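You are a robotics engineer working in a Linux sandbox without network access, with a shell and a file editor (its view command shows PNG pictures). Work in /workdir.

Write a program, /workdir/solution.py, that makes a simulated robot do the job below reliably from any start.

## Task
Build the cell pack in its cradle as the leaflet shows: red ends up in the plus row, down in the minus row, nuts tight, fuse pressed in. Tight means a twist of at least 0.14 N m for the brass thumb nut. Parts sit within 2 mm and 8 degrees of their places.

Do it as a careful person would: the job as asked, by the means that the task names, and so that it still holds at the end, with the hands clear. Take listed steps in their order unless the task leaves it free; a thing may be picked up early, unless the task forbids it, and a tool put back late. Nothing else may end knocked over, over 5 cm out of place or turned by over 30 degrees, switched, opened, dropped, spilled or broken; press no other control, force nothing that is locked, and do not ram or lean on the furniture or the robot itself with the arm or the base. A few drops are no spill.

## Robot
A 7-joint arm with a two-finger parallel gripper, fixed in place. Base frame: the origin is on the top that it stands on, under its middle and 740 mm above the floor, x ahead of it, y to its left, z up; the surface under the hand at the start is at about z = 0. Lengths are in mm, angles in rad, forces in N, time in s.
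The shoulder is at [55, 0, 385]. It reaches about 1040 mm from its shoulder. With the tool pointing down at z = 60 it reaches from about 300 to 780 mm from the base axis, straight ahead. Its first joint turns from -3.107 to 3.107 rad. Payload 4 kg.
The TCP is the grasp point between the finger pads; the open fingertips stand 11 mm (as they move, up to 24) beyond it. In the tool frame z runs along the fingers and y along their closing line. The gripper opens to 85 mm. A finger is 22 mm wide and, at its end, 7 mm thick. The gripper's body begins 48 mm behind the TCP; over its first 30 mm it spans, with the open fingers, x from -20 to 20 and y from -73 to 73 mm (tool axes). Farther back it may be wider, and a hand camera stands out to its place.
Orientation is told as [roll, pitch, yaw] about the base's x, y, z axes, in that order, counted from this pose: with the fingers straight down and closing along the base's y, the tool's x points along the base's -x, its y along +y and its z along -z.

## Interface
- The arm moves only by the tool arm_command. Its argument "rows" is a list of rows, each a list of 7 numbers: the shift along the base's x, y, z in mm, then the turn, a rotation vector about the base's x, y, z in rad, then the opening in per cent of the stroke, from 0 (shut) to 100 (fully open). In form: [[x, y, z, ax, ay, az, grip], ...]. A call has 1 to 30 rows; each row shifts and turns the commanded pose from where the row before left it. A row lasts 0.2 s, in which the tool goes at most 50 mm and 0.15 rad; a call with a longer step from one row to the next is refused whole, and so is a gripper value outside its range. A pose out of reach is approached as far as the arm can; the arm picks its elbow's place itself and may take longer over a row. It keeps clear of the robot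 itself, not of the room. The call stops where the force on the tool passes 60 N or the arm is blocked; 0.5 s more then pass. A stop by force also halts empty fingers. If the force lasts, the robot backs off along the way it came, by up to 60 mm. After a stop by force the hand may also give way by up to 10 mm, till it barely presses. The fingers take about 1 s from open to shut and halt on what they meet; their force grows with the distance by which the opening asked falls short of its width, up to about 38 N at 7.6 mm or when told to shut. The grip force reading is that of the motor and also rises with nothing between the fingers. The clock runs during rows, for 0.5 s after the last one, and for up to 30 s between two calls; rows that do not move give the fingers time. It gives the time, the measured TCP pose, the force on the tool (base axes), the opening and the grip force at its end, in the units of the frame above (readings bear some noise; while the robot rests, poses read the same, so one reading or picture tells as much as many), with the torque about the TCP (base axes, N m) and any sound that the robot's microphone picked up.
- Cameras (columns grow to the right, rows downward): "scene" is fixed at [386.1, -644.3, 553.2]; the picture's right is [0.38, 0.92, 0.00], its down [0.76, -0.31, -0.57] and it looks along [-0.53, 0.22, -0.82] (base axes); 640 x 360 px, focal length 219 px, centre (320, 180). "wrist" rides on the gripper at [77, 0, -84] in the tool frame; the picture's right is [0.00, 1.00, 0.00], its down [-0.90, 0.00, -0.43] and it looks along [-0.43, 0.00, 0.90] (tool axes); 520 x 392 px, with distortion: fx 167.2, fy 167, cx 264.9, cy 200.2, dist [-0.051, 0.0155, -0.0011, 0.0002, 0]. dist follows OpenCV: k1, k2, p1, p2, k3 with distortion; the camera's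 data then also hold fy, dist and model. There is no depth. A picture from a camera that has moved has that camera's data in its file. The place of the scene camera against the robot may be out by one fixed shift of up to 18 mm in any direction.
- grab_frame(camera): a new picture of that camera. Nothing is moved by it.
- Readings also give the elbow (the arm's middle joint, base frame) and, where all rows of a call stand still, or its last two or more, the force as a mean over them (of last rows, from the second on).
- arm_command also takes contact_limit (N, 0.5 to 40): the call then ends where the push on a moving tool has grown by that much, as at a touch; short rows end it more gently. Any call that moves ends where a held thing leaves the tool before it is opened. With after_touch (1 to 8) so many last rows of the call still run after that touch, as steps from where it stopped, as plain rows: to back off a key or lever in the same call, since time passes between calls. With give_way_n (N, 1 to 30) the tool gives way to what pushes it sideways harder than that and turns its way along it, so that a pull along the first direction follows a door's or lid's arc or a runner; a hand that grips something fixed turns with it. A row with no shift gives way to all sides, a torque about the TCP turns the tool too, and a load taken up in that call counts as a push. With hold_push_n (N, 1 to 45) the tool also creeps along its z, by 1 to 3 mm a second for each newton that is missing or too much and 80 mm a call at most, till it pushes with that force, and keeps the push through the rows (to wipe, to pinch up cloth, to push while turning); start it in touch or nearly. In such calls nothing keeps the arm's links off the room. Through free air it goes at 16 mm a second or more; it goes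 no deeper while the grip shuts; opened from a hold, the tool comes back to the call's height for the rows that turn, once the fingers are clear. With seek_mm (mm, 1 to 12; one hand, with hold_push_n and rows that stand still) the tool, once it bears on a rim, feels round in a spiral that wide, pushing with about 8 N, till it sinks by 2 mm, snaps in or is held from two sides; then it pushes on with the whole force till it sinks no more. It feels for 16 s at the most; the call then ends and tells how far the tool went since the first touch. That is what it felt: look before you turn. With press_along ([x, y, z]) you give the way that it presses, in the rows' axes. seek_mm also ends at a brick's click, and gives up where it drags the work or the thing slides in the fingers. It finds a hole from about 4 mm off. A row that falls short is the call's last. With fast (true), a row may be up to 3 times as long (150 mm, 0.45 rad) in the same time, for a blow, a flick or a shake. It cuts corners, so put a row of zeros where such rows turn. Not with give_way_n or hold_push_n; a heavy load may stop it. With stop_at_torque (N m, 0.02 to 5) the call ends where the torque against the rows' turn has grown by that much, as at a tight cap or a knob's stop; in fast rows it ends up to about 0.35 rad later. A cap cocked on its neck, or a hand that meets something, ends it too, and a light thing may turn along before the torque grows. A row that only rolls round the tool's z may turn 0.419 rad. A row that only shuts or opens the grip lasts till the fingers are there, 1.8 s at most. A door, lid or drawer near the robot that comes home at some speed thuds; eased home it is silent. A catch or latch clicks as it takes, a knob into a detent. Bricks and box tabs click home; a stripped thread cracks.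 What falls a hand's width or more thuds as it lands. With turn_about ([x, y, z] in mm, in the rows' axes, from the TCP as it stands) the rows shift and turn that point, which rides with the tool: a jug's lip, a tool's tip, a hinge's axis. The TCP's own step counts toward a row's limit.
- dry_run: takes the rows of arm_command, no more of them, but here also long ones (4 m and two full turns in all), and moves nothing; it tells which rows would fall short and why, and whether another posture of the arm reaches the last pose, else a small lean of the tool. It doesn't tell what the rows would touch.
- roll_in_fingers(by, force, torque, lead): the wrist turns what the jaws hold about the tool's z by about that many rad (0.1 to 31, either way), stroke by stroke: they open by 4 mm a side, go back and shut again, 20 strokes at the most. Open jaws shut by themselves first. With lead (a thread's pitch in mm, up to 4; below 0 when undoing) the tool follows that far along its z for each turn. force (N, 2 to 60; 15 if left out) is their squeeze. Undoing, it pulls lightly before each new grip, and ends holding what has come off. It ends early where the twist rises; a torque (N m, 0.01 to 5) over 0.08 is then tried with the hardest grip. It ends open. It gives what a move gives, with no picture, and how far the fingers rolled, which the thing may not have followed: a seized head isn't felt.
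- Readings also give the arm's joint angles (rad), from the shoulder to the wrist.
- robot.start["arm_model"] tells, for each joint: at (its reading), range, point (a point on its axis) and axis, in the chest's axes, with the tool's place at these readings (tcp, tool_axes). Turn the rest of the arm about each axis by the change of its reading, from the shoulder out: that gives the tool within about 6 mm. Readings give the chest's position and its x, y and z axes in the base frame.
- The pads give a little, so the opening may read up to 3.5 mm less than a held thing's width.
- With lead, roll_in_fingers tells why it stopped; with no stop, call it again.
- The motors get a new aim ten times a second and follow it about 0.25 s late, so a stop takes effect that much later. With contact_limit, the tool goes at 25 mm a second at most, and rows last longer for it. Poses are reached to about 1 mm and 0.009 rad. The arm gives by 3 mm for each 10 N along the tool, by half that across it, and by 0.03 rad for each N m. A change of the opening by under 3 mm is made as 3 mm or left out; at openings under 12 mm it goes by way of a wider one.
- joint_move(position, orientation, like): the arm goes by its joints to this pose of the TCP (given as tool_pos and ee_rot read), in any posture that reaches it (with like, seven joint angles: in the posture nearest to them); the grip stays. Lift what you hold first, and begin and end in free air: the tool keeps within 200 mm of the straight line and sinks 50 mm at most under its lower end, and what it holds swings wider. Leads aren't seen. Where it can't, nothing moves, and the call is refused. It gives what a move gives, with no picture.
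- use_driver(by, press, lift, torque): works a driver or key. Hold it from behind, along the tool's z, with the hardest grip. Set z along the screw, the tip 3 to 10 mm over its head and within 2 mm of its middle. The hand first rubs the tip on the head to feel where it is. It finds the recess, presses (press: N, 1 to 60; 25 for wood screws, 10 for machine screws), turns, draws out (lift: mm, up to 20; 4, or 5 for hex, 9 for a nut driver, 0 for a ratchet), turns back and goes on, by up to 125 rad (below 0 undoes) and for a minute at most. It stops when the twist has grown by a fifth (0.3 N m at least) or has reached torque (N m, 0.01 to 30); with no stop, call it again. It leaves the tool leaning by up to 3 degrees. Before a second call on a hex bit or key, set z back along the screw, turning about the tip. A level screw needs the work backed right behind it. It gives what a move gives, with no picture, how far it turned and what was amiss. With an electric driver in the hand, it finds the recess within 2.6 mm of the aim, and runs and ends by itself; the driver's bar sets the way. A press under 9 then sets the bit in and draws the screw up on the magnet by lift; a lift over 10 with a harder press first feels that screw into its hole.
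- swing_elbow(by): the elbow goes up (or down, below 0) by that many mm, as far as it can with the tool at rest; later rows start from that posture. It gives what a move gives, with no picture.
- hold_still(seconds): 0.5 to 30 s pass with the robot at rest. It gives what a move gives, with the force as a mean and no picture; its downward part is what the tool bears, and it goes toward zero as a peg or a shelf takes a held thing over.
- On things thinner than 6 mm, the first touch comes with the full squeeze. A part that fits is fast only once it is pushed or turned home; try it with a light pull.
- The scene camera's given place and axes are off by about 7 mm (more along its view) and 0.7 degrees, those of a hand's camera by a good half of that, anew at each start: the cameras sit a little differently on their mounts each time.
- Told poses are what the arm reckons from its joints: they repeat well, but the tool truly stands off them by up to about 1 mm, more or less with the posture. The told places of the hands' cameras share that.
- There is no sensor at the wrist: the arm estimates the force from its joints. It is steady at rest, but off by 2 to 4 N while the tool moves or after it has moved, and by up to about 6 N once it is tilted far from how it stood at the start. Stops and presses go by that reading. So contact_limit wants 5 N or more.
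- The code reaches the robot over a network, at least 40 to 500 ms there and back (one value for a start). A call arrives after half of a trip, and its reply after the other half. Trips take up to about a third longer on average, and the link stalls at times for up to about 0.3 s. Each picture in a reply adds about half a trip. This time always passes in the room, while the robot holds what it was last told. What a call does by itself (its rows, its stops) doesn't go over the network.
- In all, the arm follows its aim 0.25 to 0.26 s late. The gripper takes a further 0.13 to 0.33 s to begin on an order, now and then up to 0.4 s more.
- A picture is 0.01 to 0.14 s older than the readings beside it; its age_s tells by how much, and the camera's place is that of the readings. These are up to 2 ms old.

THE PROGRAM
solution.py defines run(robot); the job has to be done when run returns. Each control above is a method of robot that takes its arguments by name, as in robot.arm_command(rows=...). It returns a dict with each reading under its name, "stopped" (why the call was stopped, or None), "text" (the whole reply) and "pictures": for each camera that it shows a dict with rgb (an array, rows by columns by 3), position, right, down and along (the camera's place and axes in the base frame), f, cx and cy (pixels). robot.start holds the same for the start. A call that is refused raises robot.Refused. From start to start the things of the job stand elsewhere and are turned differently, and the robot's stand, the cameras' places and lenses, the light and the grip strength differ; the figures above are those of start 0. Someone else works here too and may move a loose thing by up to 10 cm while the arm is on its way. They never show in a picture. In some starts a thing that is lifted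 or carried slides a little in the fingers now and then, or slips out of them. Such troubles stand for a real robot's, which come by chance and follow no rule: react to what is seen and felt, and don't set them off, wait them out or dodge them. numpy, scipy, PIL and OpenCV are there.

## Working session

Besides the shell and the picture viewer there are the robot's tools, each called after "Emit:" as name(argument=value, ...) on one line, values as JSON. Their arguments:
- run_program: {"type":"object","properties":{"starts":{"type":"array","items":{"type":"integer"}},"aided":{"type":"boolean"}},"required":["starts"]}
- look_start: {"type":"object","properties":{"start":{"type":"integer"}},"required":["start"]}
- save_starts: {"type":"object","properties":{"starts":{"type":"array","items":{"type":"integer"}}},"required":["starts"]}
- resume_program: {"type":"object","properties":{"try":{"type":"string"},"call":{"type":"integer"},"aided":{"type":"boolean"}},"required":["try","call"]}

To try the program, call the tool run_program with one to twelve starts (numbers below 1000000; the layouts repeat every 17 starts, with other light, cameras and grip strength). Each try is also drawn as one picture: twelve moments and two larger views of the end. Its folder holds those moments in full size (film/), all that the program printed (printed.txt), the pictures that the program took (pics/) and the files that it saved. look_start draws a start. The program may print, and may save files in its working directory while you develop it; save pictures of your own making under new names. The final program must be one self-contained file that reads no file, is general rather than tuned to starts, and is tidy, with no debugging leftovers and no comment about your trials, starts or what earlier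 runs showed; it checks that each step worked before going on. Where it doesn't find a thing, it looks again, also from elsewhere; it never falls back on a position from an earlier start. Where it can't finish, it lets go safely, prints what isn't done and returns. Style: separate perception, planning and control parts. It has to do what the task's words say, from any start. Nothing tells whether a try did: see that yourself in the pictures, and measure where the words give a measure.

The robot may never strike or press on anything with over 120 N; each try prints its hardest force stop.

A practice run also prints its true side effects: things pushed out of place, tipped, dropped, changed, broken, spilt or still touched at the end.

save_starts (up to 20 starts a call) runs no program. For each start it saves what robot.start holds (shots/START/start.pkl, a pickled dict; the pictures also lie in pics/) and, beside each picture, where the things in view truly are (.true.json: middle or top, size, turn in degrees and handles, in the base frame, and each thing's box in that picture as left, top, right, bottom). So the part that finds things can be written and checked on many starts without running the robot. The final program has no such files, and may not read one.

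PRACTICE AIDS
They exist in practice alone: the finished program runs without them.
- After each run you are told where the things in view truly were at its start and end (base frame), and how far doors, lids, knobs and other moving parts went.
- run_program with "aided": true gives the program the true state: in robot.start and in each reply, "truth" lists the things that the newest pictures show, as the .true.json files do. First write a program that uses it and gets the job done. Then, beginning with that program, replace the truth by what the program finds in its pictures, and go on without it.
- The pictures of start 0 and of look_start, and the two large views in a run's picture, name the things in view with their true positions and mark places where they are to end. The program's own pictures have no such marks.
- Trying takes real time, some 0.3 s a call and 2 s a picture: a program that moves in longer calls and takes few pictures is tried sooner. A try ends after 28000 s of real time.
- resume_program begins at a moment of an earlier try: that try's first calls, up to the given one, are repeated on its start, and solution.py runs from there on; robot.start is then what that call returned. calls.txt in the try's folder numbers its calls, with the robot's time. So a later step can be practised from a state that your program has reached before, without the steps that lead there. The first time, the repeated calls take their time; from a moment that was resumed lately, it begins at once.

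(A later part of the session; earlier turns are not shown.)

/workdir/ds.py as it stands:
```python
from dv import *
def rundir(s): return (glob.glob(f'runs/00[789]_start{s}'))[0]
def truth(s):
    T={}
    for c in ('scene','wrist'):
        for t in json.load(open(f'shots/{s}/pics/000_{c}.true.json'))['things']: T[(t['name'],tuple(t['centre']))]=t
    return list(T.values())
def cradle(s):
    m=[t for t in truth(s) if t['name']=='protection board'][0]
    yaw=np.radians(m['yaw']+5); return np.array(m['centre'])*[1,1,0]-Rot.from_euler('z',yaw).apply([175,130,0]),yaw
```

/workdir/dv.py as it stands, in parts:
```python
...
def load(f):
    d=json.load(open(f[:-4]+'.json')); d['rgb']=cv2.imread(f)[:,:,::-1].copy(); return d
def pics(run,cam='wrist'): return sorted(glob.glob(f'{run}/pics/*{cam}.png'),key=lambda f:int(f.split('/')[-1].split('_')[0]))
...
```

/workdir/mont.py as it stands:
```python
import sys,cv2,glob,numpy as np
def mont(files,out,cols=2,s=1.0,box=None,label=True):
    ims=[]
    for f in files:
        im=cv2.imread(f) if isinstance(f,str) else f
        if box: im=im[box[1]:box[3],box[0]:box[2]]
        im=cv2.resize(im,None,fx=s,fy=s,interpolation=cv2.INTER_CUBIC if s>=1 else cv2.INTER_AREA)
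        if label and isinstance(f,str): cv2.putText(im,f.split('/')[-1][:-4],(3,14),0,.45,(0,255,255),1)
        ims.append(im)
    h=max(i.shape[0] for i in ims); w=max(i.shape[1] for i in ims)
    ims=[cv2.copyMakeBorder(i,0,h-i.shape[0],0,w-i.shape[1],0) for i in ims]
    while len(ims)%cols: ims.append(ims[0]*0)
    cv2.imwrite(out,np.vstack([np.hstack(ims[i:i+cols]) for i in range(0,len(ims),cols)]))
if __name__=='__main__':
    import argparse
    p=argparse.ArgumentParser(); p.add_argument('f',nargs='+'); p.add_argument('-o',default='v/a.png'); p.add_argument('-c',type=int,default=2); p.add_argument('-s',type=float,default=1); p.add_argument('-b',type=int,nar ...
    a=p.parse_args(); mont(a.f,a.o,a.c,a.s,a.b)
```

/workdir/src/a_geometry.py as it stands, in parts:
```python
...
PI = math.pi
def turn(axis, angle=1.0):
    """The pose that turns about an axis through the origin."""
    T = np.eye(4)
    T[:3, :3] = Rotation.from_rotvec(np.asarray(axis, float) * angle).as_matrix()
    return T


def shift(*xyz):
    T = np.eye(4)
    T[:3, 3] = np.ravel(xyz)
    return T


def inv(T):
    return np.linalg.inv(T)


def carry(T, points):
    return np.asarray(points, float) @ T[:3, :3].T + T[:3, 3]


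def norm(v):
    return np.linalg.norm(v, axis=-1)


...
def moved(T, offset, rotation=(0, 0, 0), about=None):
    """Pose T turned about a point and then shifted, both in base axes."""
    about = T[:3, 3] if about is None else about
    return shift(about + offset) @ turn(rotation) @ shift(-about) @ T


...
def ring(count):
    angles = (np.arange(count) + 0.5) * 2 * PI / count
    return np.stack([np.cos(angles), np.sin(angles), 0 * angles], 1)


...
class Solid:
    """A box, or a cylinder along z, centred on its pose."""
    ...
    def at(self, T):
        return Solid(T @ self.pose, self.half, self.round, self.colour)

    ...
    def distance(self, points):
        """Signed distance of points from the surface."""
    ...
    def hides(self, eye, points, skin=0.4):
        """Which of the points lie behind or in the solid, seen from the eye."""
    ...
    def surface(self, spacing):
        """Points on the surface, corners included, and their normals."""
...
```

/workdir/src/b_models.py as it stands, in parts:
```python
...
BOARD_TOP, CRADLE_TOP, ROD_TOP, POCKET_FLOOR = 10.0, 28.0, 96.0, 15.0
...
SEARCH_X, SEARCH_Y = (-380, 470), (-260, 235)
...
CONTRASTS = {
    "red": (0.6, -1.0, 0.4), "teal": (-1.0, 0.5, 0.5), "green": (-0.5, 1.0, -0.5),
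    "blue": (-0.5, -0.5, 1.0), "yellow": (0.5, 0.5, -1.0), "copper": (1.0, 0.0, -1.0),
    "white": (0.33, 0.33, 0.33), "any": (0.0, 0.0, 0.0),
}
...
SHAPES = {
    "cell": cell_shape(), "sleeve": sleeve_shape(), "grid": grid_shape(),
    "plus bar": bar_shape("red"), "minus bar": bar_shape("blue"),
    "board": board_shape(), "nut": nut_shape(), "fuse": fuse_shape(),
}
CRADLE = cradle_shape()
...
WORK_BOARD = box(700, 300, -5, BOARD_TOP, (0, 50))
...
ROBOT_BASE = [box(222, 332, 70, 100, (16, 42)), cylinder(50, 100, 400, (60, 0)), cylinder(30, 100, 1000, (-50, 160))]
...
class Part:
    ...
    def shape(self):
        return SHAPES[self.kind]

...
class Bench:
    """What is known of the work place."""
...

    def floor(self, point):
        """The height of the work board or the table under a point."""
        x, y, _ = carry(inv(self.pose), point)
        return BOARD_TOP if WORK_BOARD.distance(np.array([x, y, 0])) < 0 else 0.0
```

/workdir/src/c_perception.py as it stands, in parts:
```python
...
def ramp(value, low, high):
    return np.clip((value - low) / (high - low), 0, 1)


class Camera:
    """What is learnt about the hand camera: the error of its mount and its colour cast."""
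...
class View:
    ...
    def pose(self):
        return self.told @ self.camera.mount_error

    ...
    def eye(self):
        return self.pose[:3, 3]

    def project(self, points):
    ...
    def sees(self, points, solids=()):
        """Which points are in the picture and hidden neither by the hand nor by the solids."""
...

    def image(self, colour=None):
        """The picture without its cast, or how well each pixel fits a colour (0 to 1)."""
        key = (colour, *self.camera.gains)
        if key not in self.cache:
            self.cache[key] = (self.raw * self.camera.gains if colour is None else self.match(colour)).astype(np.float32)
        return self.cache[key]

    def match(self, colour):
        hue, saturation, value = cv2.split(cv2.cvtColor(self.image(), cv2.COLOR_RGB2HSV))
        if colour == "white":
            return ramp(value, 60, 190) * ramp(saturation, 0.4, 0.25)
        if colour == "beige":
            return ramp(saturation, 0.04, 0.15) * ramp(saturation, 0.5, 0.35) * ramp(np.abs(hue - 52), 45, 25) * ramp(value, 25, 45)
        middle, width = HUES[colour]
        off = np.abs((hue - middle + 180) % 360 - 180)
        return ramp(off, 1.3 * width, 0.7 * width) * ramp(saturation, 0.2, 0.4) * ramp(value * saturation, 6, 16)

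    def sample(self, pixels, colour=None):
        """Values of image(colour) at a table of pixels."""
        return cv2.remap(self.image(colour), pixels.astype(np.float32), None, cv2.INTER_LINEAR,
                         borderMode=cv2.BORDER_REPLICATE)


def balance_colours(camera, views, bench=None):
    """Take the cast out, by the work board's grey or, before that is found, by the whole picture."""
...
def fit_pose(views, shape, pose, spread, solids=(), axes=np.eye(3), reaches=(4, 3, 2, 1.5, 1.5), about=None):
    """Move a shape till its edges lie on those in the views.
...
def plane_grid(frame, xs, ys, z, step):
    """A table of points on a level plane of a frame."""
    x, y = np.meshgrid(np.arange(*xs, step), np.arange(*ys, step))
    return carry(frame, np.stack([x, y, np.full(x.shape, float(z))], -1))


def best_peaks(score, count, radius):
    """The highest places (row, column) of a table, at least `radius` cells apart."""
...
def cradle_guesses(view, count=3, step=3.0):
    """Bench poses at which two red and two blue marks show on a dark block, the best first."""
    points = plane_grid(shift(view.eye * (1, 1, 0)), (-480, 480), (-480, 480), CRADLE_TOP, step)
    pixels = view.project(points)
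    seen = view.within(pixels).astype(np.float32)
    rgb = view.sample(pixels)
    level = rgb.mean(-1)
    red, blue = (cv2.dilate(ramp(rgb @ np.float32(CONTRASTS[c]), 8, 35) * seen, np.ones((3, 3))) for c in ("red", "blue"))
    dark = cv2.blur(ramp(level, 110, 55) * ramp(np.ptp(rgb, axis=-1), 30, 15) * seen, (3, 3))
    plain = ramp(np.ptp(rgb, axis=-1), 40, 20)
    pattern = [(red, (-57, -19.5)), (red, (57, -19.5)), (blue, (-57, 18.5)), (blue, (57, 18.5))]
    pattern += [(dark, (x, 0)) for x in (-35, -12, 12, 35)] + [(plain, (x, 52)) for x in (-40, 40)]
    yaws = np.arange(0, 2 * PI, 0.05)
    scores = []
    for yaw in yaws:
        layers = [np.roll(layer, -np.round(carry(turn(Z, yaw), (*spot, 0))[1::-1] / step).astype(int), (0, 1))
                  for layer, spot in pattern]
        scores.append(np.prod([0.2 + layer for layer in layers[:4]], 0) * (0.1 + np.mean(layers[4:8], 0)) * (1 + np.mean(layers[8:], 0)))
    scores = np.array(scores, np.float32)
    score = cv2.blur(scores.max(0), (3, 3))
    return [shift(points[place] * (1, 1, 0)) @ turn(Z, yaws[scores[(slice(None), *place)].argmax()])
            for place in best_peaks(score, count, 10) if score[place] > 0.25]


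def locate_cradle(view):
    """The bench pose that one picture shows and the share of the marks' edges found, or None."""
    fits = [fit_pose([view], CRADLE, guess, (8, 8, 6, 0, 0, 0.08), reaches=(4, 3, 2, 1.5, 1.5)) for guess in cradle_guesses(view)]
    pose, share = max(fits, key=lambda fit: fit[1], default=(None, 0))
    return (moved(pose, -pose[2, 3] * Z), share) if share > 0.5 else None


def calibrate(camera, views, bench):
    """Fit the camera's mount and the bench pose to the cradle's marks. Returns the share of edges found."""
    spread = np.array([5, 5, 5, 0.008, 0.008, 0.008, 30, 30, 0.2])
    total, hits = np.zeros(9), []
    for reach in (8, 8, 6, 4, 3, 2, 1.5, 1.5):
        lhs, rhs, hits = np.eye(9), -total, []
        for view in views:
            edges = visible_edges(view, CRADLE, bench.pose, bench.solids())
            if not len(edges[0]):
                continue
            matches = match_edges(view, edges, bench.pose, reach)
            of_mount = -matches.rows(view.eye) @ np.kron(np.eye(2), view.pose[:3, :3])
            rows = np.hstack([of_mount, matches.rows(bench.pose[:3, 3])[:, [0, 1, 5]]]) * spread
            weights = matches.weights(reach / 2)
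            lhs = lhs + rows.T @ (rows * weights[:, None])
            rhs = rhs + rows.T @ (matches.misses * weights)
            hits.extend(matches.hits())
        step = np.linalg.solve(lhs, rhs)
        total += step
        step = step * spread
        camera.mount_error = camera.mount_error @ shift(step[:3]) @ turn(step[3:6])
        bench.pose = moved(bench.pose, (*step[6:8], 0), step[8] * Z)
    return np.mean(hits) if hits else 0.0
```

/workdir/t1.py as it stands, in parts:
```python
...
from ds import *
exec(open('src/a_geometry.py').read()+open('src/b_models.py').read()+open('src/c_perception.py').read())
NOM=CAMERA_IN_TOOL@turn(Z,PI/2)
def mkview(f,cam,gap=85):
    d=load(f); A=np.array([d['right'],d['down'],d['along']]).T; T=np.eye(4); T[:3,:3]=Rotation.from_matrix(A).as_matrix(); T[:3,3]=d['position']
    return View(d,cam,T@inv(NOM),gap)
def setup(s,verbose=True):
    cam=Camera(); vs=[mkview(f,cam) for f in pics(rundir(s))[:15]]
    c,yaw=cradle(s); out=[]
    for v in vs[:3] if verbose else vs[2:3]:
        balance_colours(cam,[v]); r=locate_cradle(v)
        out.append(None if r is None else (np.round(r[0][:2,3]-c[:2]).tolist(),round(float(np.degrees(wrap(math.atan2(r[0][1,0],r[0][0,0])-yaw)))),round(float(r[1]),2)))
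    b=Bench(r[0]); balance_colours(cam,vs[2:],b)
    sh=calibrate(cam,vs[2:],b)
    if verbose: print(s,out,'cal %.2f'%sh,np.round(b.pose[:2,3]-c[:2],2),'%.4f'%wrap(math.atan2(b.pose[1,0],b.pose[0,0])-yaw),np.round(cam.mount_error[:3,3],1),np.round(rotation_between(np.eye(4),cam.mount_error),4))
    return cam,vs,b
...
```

View /workdir/v/a.png

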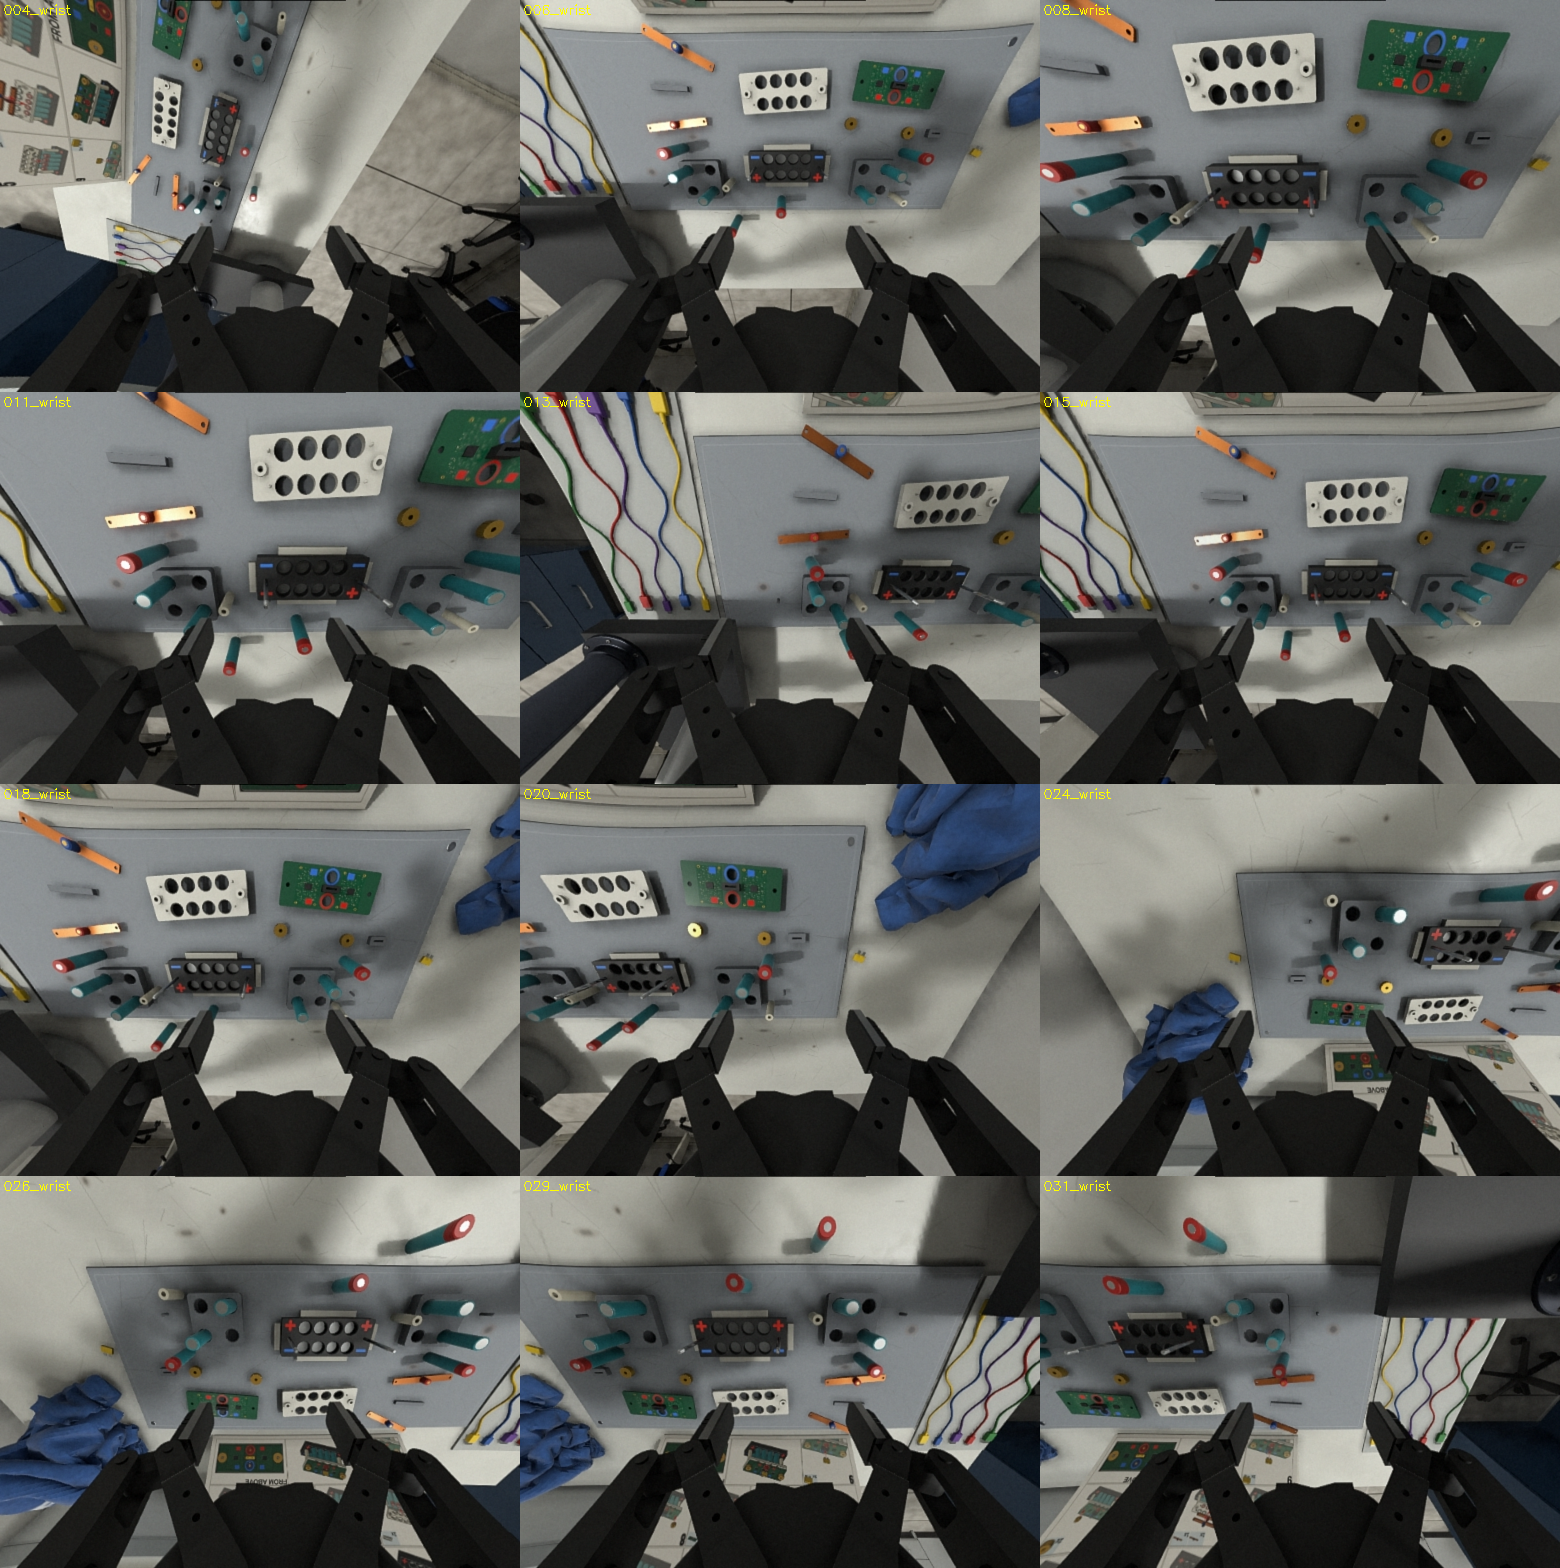

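```bash
cd /workdir && python3 - <<'E'
import re
s=open('src/c_perception.py').read()
s=s.replace('''def calibrate(camera, views, bench):
''','''def centre_mount(camera, first, second):
    """Take most of the mount's error out by two views from opposite sides. Returns the bench pose or None."""
    fits = [locate_cradle(view) for view in (first, second)]
    if None in fits:
        return None
    miss = (fits[1][0] - fits[0][0])[:3, 3] / 2
    camera.mount_error = camera.mount_error @ shift(miss @ first.pose[:3, :3])
    return moved(fits[0][0], miss)


def calibrate(camera, views, bench):
''')
open('src/c_perception.py','w').write(s)
s=open('t1.py').read()
s=s.replace("    sh=calibrate(cam,vs[2:],b)","    b.pose=centre_mount(cam,vs[3],vs[13])\n    sh=calibrate(cam,vs[2:],b)")
open('t1.py','w').write(s)
E
python3 t1.py
```

```text
Traceback (most recent call last):
  File "/workdir/t1.py", line 21, in <module>
    t=time.time(); setup(s)
                   ~~~~~^^^
  File "/workdir/t1.py", line 16, in setup
    sh=calibrate(cam,vs[2:],b)
  File "<string>", line 712, in calibrate
  File "<string>", line 423, in solids
  File "<string>", line 419, in fixtures
  File "<string>", line 95, in at
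ValueError: matmul: Input operand 0 does not have enough dimensions (has 0, gufunc core with signature (n?,k),(k,m?)->(n?,m?) requires 1)
```

```bash
cd /workdir && cat > t2.py <<'E'
from t1 import *
for s in range(17):
    cam=Camera(); vs=[mkview(f,cam) for f in pics(rundir(s))[:15]]
    c,yaw=cradle(s); b=Bench(shift(c)@turn(Z,yaw)); balance_colours(cam,vs[2:],b)
    out=[]
    for k in (3,4,13,14):
        r=locate_cradle(vs[k]); out.append(None if r is None else (np.round(r[0][:2,3]-c[:2]).tolist(),round(float(r[1]),2)))
    print(s,out)
E
python3 t2.py
```

```text
0 [None, ([-0.0, -1.0], 0.93), None, None]
1 [None, ([-4.0, 2.0], 0.61), ([4.0, -0.0], 0.79), ([5.0, -0.0], 1.0)]
2 [([3.0, -0.0], 0.96), ([3.0, 0.0], 0.94), ([-3.0, -0.0], 1.0), None]
3 [([-1.0, -2.0], 0.93), ([-2.0, -3.0], 0.92), ([1.0, 4.0], 1.0), ([1.0, 4.0], 1.0)]
4 [([-5.0, 3.0], 0.97), ([-4.0, 2.0], 0.98), ([4.0, -3.0], 1.0), ([4.0, -3.0], 0.99)]
5 [([-2.0, 0.0], 0.94), ([-3.0, -0.0], 0.92), ([2.0, 1.0], 1.0), ([3.0, 2.0], 1.0)]
6 [([5.0, 5.0], 0.98), ([5.0, 6.0], 0.92), ([-10.0, -8.0], 0.59), None]
7 [([-1.0, 11.0], 0.97), ([0.0, 11.0], 0.93), ([2.0, -10.0], 1.0), ([-2.0, -9.0], 0.52)]
8 [([-1.0, -0.0], 0.92), ([-1.0, -0.0], 0.95), ([2.0, 2.0], 1.0), ([2.0, 2.0], 1.0)]
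9 [([-1.0, 2.0], 0.93), ([-2.0, 2.0], 0.92), ([1.0, -2.0], 1.0), None]
10 [([-3.0, 2.0], 0.94), ([-3.0, 2.0], 0.97), ([3.0, 0.0], 1.0), None]
11 [([-1.0, -8.0], 0.93), ([-2.0, -7.0], 0.92), ([1.0, 8.0], 1.0), ([1.0, 8.0], 1.0)]
12 [([-1.0, 0.0], 0.92), ([-2.0, 1.0], 0.92), ([0.0, 1.0], 1.0), ([1.0, 0.0], 1.0)]
13 [([-0.0, -0.0], 0.93), ([-0.0, -1.0], 0.93), ([-1.0, 1.0], 1.0), None]
14 [([-1.0, -2.0], 0.98), ([-1.0, -3.0], 0.93), ([-1.0, -2.0], 0.56), ([2.0, 1.0], 1.0)]
15 [([-4.0, 0.0], 0.94), ([-3.0, -0.0], 0.96), ([3.0, 0.0], 1.0), ([3.0, 1.0], 1.0)]
16 [([-1.0, 6.0], 0.93), ([-1.0, 6.0], 0.95), ([2.0, -5.0], 1.0), ([2.0, -6.0], 1.0)]
```

```bash
cd /workdir && cat > t2.py <<'E'
from t1 import *
from mont import mont
ims=[]
for s,k in ((0,3),(0,13),(0,14),(2,14),(6,14),(9,14)):
    cam=Camera(); vs=[mkview(f,cam) for f in pics(rundir(s))[:15]]
    c,yaw=cradle(s); b=Bench(shift(c)@turn(Z,yaw)); balance_colours(cam,vs[2:],b)
    v=vs[k]; g=cradle_guesses(v)
    print(s,k,[(np.round((inv(b.pose)@G)[:2,3]).tolist(),round(math.atan2(*(inv(b.pose)@G)[1::-1,0]),2),round(fit_pose([v],CRADLE,G,(8,8,6,0,0,.08))[1],2)) for G in g])
    ims.append(np.clip(v.image(),0,255).astype(np.uint8)[:,:,::-1].copy())
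mont(ims,'v/a.png',3)
E
python3 t2.py
```

```text
0 3 [([1.0, 1.0], -0.06, np.float64(0.47)), ([-104.0, -38.0], 0.69, np.float64(0.2))]
0 13 [([5.0, 1.0], -0.06, np.float64(0.31)), ([116.0, -8.0], -0.11, np.float64(0.44)), ([200.0, 73.0], -1.06, np.float64(0.24))]
0 14 [([-5.0, 1.0], -0.06, np.float64(0.32)), ([-110.0, -26.0], 0.44, np.float64(0.17)), ([1.0, -32.0], 3.12, np.float64(0.34))]
2 14 [([-6.0, -3.0], -0.08, np.float64(0.36)), ([3.0, -33.0], 0.5, np.float64(0.13)), ([114.0, -12.0], -0.13, np.float64(0.43))]
6 14 [([-8.0, -7.0], -0.08, np.float64(0.33)), ([-113.0, -55.0], 0.95, np.float64(0.19)), ([-8.0, -49.0], -3.13, np.float64(0.35))]
9 14 [([-5.0, -2.0], 0.05, np.float64(0.31)), ([-113.0, -8.0], -1.53, np.float64(0.13)), ([91.0, -32.0], -0.73, np.float64(0.13))]
```

View /workdir/v/a.png

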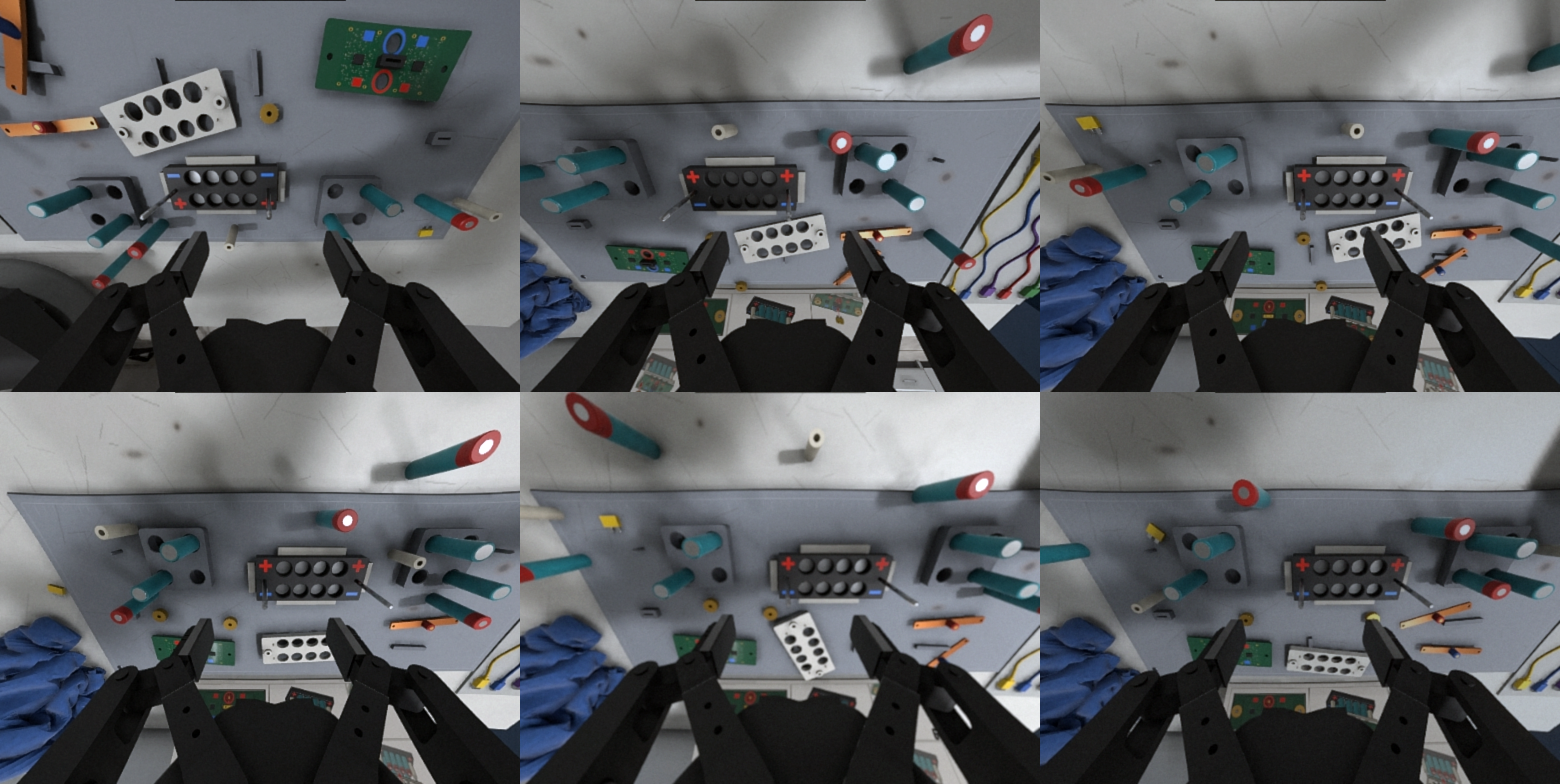

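```bash
cd /workdir && python3 - <<'E'
s=open('src/c_perception.py').read()
s=s.replace('''    red, blue = (cv2.dilate(ramp(rgb @ np.float32(CONTRASTS[c]), 8, 35) * seen, np.ones((3, 3))) for c in ("red", "blue"))
''','''    red, blue = (np.tanh(3 * cv2.GaussianBlur(ramp(rgb @ np.float32(CONTRASTS[c]), 8, 35) * seen, (0, 0), 1.1))
                 for c in ("red", "blue"))
''')
s=s.replace("yaws = np.arange(0, 2 * PI, 0.05)","yaws = np.arange(0, 2 * PI, 0.04)")
s=s.replace('''    scores = np.array(scores, np.float32)
    score = cv2.blur(scores.max(0), (3, 3))
''','''    scores = np.array(scores, np.float32)
    scores += (np.roll(scores, 1, 0) + np.roll(scores, -1, 0)) / 2
    score = scores.max(0) / 2
''')
s=s.replace("if score[place] > 0.25]","if score[place] > 0.15]")
s=s.replace("(8, 8, 6, 0, 0, 0.08), reaches=(4, 3, 2, 1.5, 1.5))","(5, 5, 6, 0, 0, 0.04), reaches=(5, 4, 3, 2, 1.5, 1.5))")
open('src/c_perception.py','w').write(s)
E
cat > t2.py <<'E'
from t1 import *
for s in range(17):
    cam=Camera(); vs=[mkview(f,cam) for f in pics(rundir(s))[:15]]
    c,yaw=cradle(s); b=Bench(shift(c)@turn(Z,yaw)); balance_colours(cam,vs[2:],b)
    out=[]
    for k in (0,1,2,3,4,6,7,10,11,13,14):
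        r=locate_cradle(vs[k]); out.append('  -    ' if r is None else '%3d %.2f'%(norm(r[0][:2,3]-c[:2]),r[1]))
    print(s,' | '.join(out))
E
time python3 t2.py
```

```text
0   4 0.58 |   3 0.89 |   1 0.99 |   2 0.92 |   1 0.93 |   1 0.94 |   2 0.98 |   0 1.00 |   0 1.00 |   1 1.00 |   0 1.00
1   4 0.89 |   8 0.59 |   4 0.86 |   4 0.93 |   5 0.94 |   4 0.89 |   3 0.94 |   4 1.00 |   3 0.99 |   4 1.00 |   4 1.00
2   2 0.88 |   2 0.92 |   2 0.98 |   2 0.96 |   2 0.94 |   2 0.93 |   3 0.96 |   2 1.00 |   3 1.00 |   3 1.00 |   3 1.00
3   5 0.94 |   4 0.74 |   4 1.00 |   2 0.93 |   3 0.92 |   3 0.95 |   2 0.98 |   4 1.00 |   4 0.99 |   3 1.00 |   4 1.00
4   7 0.75 |   6 0.86 |   5 0.97 |   5 0.97 |   4 0.98 |   6 0.96 |   6 1.00 |   5 1.00 |   5 1.00 |   4 1.00 |   4 1.00
5   3 0.77 |   4 0.90 |   3 1.00 |   2 0.94 |   2 0.92 |   3 0.94 |   2 0.99 |   3 1.00 |   2 0.99 |   2 1.00 |   3 1.00
6  11 0.60 |   7 0.69 |   8 0.84 |   7 0.98 |   8 0.97 |   8 0.78 |   9 0.80 |   7 1.00 |   8 0.99 |   8 0.99 |   7 1.00
7   -     |  12 0.91 |  11 1.00 |  11 0.97 |  10 0.93 |  10 0.94 |  12 0.96 |   9 1.00 |  10 1.00 |  10 1.00 |   9 1.00
8   0 0.77 |   -     |   1 0.90 |   0 0.93 |   0 0.95 |   1 0.87 |   0 0.95 |   2 1.00 |   2 0.99 |   2 1.00 |   2 1.00
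9   2 0.99 |   2 0.65 |   3 0.91 |   2 0.93 |   2 0.92 |   2 0.94 |   2 0.96 |   2 1.00 |   2 0.99 |   2 1.00 |   2 1.00
10   2 0.89 |   4 0.85 |   3 1.00 |   3 0.94 |   3 0.97 |   3 0.97 |   4 1.00 |   3 1.00 |   3 0.99 |   3 1.00 |   3 1.00
11   9 0.69 |   9 0.70 |   8 0.88 |   7 0.93 |   7 0.92 |   7 0.89 |   8 0.87 |   7 1.00 |   8 0.99 |   8 1.00 |   7 1.00
12   -     |   5 0.77 |   2 0.98 |   1 0.92 |   1 0.92 |   2 0.95 |   0 0.95 |   1 1.00 |   1 0.99 |   0 1.00 |   0 1.00
13   0 0.59 |   2 0.60 |   1 0.76 |   0 0.93 |   0 0.93 |   0 0.84 |   0 0.85 |   1 1.00 |   1 0.99 |   1 1.00 |   1 1.00
14   5 0.79 |   1 0.54 |   2 0.97 |   2 0.98 |   3 0.93 |   2 0.89 |   1 0.95 |   2 1.00 |   1 0.99 |   1 1.00 |   2 1.00
15   4 0.88 |   4 0.94 |   4 1.00 |   3 0.94 |   3 0.97 |   4 0.97 |   3 0.99 |   3 1.00 |   3 0.99 |   3 1.00 |   3 1.00
16   5 1.00 |   6 0.78 |   6 0.96 |   6 0.93 |   6 0.96 |   6 0.90 |   6 0.96 |   5 1.00 |   5 0.99 |   5 1.00 |   5 1.00
real	0m46.373s
user	0m39.962s
sys	0m6.718s
```

```bash
cd /workdir && python3 t1.py && cat > t2.py <<'E'
from t1 import *
import pickle
for s in range(17):
    cam,vs,b=setup(s,False); pickle.dump((cam.mount_error,cam.gains,b.pose),open(f'v/cal{s}.pkl','wb'))
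E
python3 t2.py; cat >> t1.py <<'E'
def quick(s):
    import pickle
    cam=Camera(); cam.mount_error,cam.gains,P=pickle.load(open(f'v/cal{s}.pkl','rb'))
    return cam,[mkview(f,cam) for f in pics(rundir(s))[:15]],Bench(P)
E
cat > t2.py <<'E'
from t1 import *
from mont import mont
ims=[]
for s in range(17):
    cam,vs,b=quick(s)
    for t in truth(s):
        if t['name']=='spacer sleeve' and (t['foot_top_z'][0]<5 or t['tilt']>5):
            P=np.array(t['centre']); print(s,P,t['tilt'])
            o=sorted(vs[2:],key=lambda v:norm(v.eye-P)+1000*(not v.sees(P[None])[0]))[:3]
            for v in o:
                u=v.project(P).astype(int); im=cv2.copyMakeBorder(np.clip(v.image(),0,255).astype(np.uint8)[:,:,::-1].copy(),40,40,40,40,0)
                ims.append(im[u[1]+5:u[1]+75,u[0]+5:u[0]+75])
mont(ims,'v/a.png',9,2.4)
E
python3 t2.py
```

```text
0 [([-3.0, 2.0], 0, 0.59), ([1.0, -4.0], 0, 0.88), ([0.0, -2.0], 1, 0.98)] cal 0.96 [ 0.05 -0.86] 0.0003 [ 0.7 -2.  -2. ] [-0.009  -0.0074  0.0062]
1 [([5.0, 1.0], 0, 0.9), ([-1.0, 8.0], 0, 0.6), ([-4.0, 2.0], 0, 0.85)] cal 0.95 [-0.12  0.6 ] 0.0015 [ 0.3 -1.2 -9.8] [-0.0033  0.003  -0.0053]
2 [([-1.0, 2.0], 0, 0.88), ([1.0, -3.0], 0, 0.91), ([2.0, 0.0], 0, 0.98)] cal 0.98 [-0.31 -0.18] -0.0009 [-3.1  1.5 -4.3] [-0.0037 -0.0004  0.0035]
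3 [([6.0, -2.0], 0, 0.94), ([-4.0, 1.0], 0, 0.75), ([-2.0, -3.0], 0, 1.0)] cal 0.97 [-0.15  0.59] 0.0001 [-0.3  0.7 -5.8] [0.0077 0.0072 0.0021]
4 [([-2.0, -7.0], 0, 0.78), ([-2.0, 6.0], 0, 0.82), ([-5.0, 3.0], 0, 0.97)] cal 0.98 [-0.38 -0.05] 0.0000 [3.8 0.5 3.9] [-0.0033  0.0031 -0.0004]
5 [([-2.0, -2.0], 0, 0.77), ([-2.0, 4.0], 0, 0.9), ([-3.0, 1.0], 0, 1.0)] cal 0.98 [-0.07  0.61] 0.0001 [ 1.   0.6 -4.3] [-0.0034  0.0071 -0.0017]
6 [([-8.0, 8.0], -1, 0.59), ([8.0, -1.0], 0, 0.7), ([6.0, 6.0], 0, 0.82)] cal 0.92 [-0.29  0.44] 0.0002 [-4.8  7.3 -1.9] [ 0.0018 -0.0044 -0.0042]
7 [None, ([6.0, 11.0], 0, 0.92), ([-2.0, 12.0], 0, 1.0)] cal 0.98 [1.11 0.7 ] -0.0021 [-1.2  4.9 12.5] [-0.0038  0.0119  0.0024]
8 [([-0.0, 0.0], -1, 0.75), ([1.0, 4.0], 0, 0.51), ([-1.0, 1.0], 0, 0.88)] cal 0.94 [0.6  0.98] -0.0001 [ 0.9 -3.1  1.3] [-0.0053  0.0017  0.0032]
9 [([-1.0, -2.0], 0, 0.99), ([1.0, 3.0], 0, 0.65), ([-3.0, 2.0], 0, 0.89)] cal 0.96 [-0.28 -0.08] -0.0009 [0.5 2.  0.7] [0.0012 0.0046 0.0011]
10 [([-1.0, -2.0], 0, 0.89), ([-1.0, 5.0], 0, 0.86), ([-3.0, 2.0], 0, 1.0)] cal 0.98 [-0.14  1.17] -0.0004 [ 3.1 -0.7  5. ] [ 0.0029  0.0005 -0.0009]
11 [([10.0, -2.0], 0, 0.67), ([-8.0, -4.0], 0, 0.72), ([-2.0, -8.0], 1, 0.89)] cal 0.94 [-0.11 -0.04] -0.0009 [  1.3  -2.5 -10.6] [ 0.0055 -0.0004  0.0077]
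12 [None, ([-4.0, 5.0], 1, 0.76), ([-2.0, 1.0], 1, 0.96)] cal 0.95 [-0.41  0.44] -0.0001 [-0.5  4.  -8.8] [-0.0002  0.0058  0.0119]
13 [([0.0, 0.0], 0, 0.59), ([-2.0, -1.0], 0, 0.61), ([-0.0, -1.0], 0, 0.77)] cal 0.91 [-0.79 -0.12] -0.0009 [-0.5 -0.3  1.5] [ 0.005  -0.0004 -0.0032]
14 [([4.0, -4.0], -1, 0.8), ([1.0, -1.0], 0, 0.53), ([-1.0, -2.0], 0, 0.95)] cal 0.96 [ 0.4  -1.01] -0.0010 [-1.7 -0.3 -4.8] [-0.0014  0.0061 -0.0026]
15 [([-2.0, -4.0], 0, 0.88), ([-0.0, 5.0], 0, 0.95), ([-4.0, 2.0], 0, 1.0)] cal 0.99 [-0.03  0.29] 0.0014 [ 3.2 -1.9 -0.2] [-0.0095  0.0019 -0.0025]
16 [([-6.0, -1.0], 0, 1.0), ([5.0, 5.0], -1, 0.76), ([-1.0, 6.0], 0, 0.97)] cal 0.95 [0.53 0.43] -0.0001 [2.2 1.7 9.2] [-0.0016 -0.0039 -0.0012]
1.5463206768035889
1 [ 125. -239.   22.] 0
4 [340. 132.  22.] 0
5 [347. 137.  22.] 0
6 [414. 122.  22.] 0
11 [209. 134.  22.] 0
12 [599. 125.  22.] 0
15 [191. 136.  22.] 0
16 [277. 133.  11.] 103
```

View /workdir/v/a.png

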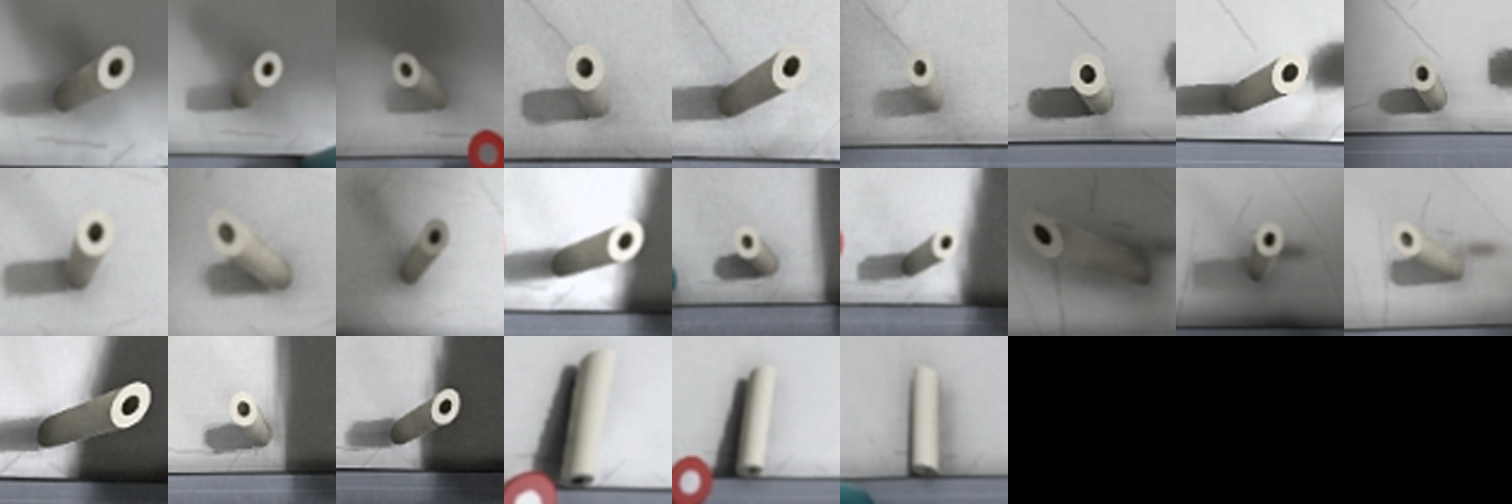

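```bash
cd /workdir && python3 - <<'E'
s=open('src/c_perception.py').read()
s=s.replace('''        if colour == "beige":
''','''        if colour == "bore":
            around = cv2.morphologyEx(value, cv2.MORPH_CLOSE, np.ones((9, 9)))
            return ramp(value / (around + 1), 0.8, 0.4)
        if colour == "beige":
''')
s=s.replace('''    def image(self, colour=None):''','''    def free_of_hand(self):
        """1 for the pixels in which the hand doesn't show, else 0."""
        mask = np.ones(self.raw.shape[:2], np.float32)
        for solid in self.hand:
            pixels = self.project(solid.surface(10.0)[0]).astype(np.int32)
            cv2.fillConvexPoly(mask, cv2.convexHull(pixels), 0)
        return mask

    def image(self, colour=None):''')
open('src/c_perception.py','w').write(s)
E
cat > src/d_finding.py <<'E'
# ---- finding the loose parts ------------------------------------------------

class Scan:
    """The colours in the space above the bench, as far as several views agree on them."""
    STEP, MARGIN = 2.0, 50

    def __init__(self, views, bench):
        self.views = [(view, view.free_of_hand()) for view in views]
        self.ground = plane_grid(bench.pose, SEARCH_X, SEARCH_Y, 0, self.STEP)
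        self.ground[..., 2] = bench.floor(self.ground)
        self.sights, self.layers = {}, {}

    def sight(self, height):
        """For each view: where a layer lies in it, and how much the view counts there."""
        if height not in self.sights:
            points = self.ground + height * Z
            self.sights[height] = []
            for view, free in self.views:
                pixels = view.project(points).astype(np.float32)
                weight = cv2.remap(free, pixels, None, cv2.INTER_NEAREST) / norm(points - view.eye)
                weight *= ~ROBOT_BASE[0].hides(view.eye, points.reshape(-1, 3)).reshape(weight.shape)
                self.sights[height].append((view, pixels, weight.astype(np.float32)))
        return self.sights[height]

    def layer(self, colour, height):
        if (colour, height) not in self.layers:
            total = sum(view.sample(pixels, colour) * weight for view, pixels, weight in self.sight(height))
            mean = total / (sum(weight for _, _, weight in self.sight(height)) + 1e-3)
            self.layers[colour, height] = np.pad(mean, self.MARGIN)
        return self.layers[colour, height]

    def mean(self, colour, points):
        """The mean of a colour over a pattern of points, for every place of the pattern."""
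        rows, columns = self.ground.shape[:2]
        total = np.zeros((rows, columns), np.float32)
        for x, y, height in points:
            i, j = (self.MARGIN + round(v / self.STEP) for v in (y, x))
            total += self.layer(colour, 6 * int(height / 6) + 3)[i:i + rows, j:j + columns]
        return total / len(points)


class Rest:
    """One way in which a kind of part lies on a level floor, and its pattern of colours."""

    def __init__(self, kind, tilt=np.eye(4), yaw_span=0.0, raised=0.0):
        self.kind, shape = kind, SHAPES[kind]
        skin = carry(tilt, shape.skin)
        self.pose = shift(*-carry(tilt, shape.middle)[:2], raised - skin[:, 2].min()) @ tilt
        self.yaws = np.arange(0, yaw_span or 1e-3, min(0.4, 5 / shape.radius))
        self.pattern = [(solid.colour, *self.probes(shape, solid)) for solid in shape.solids if solid.colour]

    def probes(self, shape, solid):
        """Points within a solid, where its colour should show, and beside it, where it should not."""
        core = Solid(solid.pose, np.maximum(solid.half - 2.5, 0.1), solid.round)
        inside = core.surface(4.0)[0]
        for centre, radius in shape.holes:
            inside = inside[norm(inside - centre) > radius]
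        points, normals = solid.at(self.pose).surface(4.0)
        beside = (points + 6 * normals)[np.abs(normals[:, 2]) < 0.3]
        beside[:, 2] = solid.at(self.pose).pose[2, 3]
        pick = np.random.default_rng(0).permutation
        return pick(carry(self.pose, inside))[:28], pick(beside)[:20]

    def score(self, scan, yaw):
        spin = turn(Z, yaw)
        scores = [scan.mean(colour, carry(spin, inside)) - scan.mean(colour, carry(spin, beside))
                  for colour, inside, beside in self.pattern]
        if self.kind == "sleeve" and is_upright(self.pose):
            scores.append(scan.mean("bore", [(0, 0, 44)]) - scan.mean("bore", ring(6) * 5 + 44 * Z))
        return np.prod(np.maximum(scores, 0), 0) ** (1 / len(scores))

    def guesses(self, scan, bench, count):
        scores = np.array([self.score(scan, yaw) for yaw in self.yaws])
        score = scores.max(0)
        heading = bench.pose @ shift(-bench.pose[:3, 3] @ bench.pose[:3, :3])
        return [(score[place], shift(scan.ground[place]) @ heading @ turn(Z, self.yaws[scores[(slice(None), *place)].argmax()]) @ self.pose)
                for place in best_peaks(score, count, 5) if score[place] > 0.08]


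def is_upright(pose, within=0.3):
    """Does a part's z point up or down?"""
    return abs(pose[2, 2]) > math.cos(within)


ON_SIDE, UPSIDE_DOWN = turn(X, PI / 2), turn(X, PI)
RESTS = [
    Rest("cell"), Rest("cell", UPSIDE_DOWN), Rest("cell", ON_SIDE, 2 * PI),
    Rest("sleeve"), Rest("sleeve", ON_SIDE, PI), Rest("nut"), Rest("fuse", ON_SIDE, PI),
    Rest("grid", yaw_span=PI, raised=4), Rest("board", yaw_span=PI, raised=4),
    *[Rest(bar, tilt, span, raised) for bar in ("plus bar", "minus bar")
      for tilt, span, raised in ((np.eye(4), PI, 3), (ON_SIDE, 2 * PI, 0))],
]
E
python3 - <<'E'
s=open('/workdir/src/b_models.py').read()
s=s.replace('''    def floor(self, point):
        """The height of the work board or the table under a point."""
        x, y, _ = carry(inv(self.pose), point)
        return BOARD_TOP if WORK_BOARD.distance(np.array([x, y, 0])) < 0 else 0.0
''','''    def floor(self, points):
        """The height of the work board or the table under points."""
        return BOARD_TOP * (WORK_BOARD.distance(carry(inv(self.pose), points) * (1, 1, 0)) < 0)
''')
open('/workdir/src/b_models.py','w').write(s)
s=open('/workdir/t1.py').read()
s=s.replace("exec(open('src/a_geometry.py').read()+open('src/b_models.py').read()+open('src/c_perception.py').read())","for _f in sorted(glob.glob('src/[a-x]_*.py')): exec(compile(open(_f).read(),_f,'exec'))")
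open('/workdir/t1.py','w').write(s)
E
cat > t2.py <<'E'
from t1 import *
NAMES={'cell':'pack cell','sleeve':'spacer sleeve','grid':'cell grid','plus bar':'bus bar','minus bar':'bus bar','board':'protection board','nut':'brass thumb nut','fuse':'blade fuse'}
for s in map(int,sys.argv[1:]):
    cam,vs,b=quick(s); T=truth(s); t=time.time()
    scan=Scan(vs[2:],b)
    print('start',s)
    for r in RESTS:
        g=r.guesses(scan,b,6); out=[]
        for sc,P in g:
            m=carry(P,SHAPES[r.kind].middle); d=min([norm(m-t['centre']) for t in T if t['name']==NAMES[r.kind]],default=99)
            out.append('%.2f%s'%(sc,'(%d)'%d if d<10 else ''))
        print('  ',r.kind,round(r.pose[2,2]),' '.join(out))
    print(time.time()-t)
E
python3 t2.py 0 3 16
```

```text
start 0
   cell 1 0.50(0) 0.48(5) 0.48(2) 0.44(2) 0.30 0.24
   cell -1 0.16(9) 0.16(5) 0.14(7) 0.14(5) 0.14(2) 0.12
   cell 0 0.23 0.20 0.19 0.19 0.19 0.18
   sleeve 1 0.53(1) 0.49(0) 0.15 0.14 0.14 0.13
   sleeve 0 0.32 0.30 0.29 0.27 0.26 0.22
   nut 1 0.82(2) 0.80 0.74(3) 0.47 0.43 0.37
   fuse 0 0.96 0.82 0.74 0.71 0.63 0.63
   grid 1 0.45 0.44 0.43 0.42 0.41 0.41
   board 1 0.67(7) 0.49(8) 0.46 0.46(6) 0.46 0.45
   plus bar 1 0.60(4) 0.18(5) 0.16 0.15 0.14 0.14(7)
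   plus bar 0 0.32(9) 0.21 0.16(9) 0.14 0.14 0.13
   minus bar 1 0.68(2) 0.14 0.11 0.10 0.10 0.09
   minus bar 0 0.41(7) 0.19 0.18 0.15 0.13 0.13
5.228895902633667
start 3
   cell 1 0.50(3) 0.44(1) 0.42(2) 0.28 0.27 0.20(8)
   cell -1 0.19(3) 0.16 0.16 0.14(0) 0.13 0.08
   cell 0 0.63(5) 0.39 0.36 0.26(6) 0.24 0.23
   sleeve 1 0.43(2) 0.22 0.21(1) 0.17 0.16 0.16
   sleeve 0 0.33 0.29 0.28 0.26 0.24 0.24
   nut 1 0.85(1) 0.83(0) 0.71 0.44 0.41 0.34
   fuse 0 0.85 0.83 0.82 0.69 0.61 0.57
   grid 1 0.53 0.51 0.44 0.44 0.43 0.43
   board 1 0.68(6) 0.49(8) 0.48(7) 0.45 0.45 0.44
   plus bar 1 0.49(3) 0.16(8) 0.15 0.15 0.13(8) 0.13(7)
   plus bar 0 0.40(2) 0.16 0.15(9) 0.14 0.14(7) 0.13
   minus bar 1 0.69(3) 0.15 0.10 0.10 0.10 0.10
   minus bar 0 0.51(3) 0.18 0.18 0.15 0.15(9) 0.14
4.111166715621948
start 16
   cell 1 0.49(3) 0.48(1) 0.46(2) 0.46(2) 0.30 0.28
   cell -1 0.16(3) 0.14(6) 0.13(9) 0.10 0.09 0.08
   cell 0 0.22 0.20 0.20 0.19 0.19 0.18
   sleeve 1 0.46(0) 0.15 0.15 0.14 0.14 0.13
   sleeve 0 0.37 0.36 0.31 0.27 0.26 0.26
   nut 1 0.86(1) 0.71(1) 0.66 0.42 0.39 0.34
   fuse 0 0.90 0.83 0.79 0.74 0.61 0.56
   grid 1 0.50 0.48 0.43 0.41 0.41 0.40
   board 1 0.67(6) 0.49(8) 0.45(7) 0.45 0.45 0.44
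   plus bar 1 0.57(3) 0.29 0.22 0.15 0.14 0.13(8)
   plus bar 0 0.42(2) 0.19 0.17(8) 0.16(9) 0.14 0.13
   minus bar 1 0.69(2) 0.26 0.10 0.10 0.09 0.08
   minus bar 0 0.43(3) 0.21 0.17(7) 0.13 0.13 0.12
3.995892286300659
```

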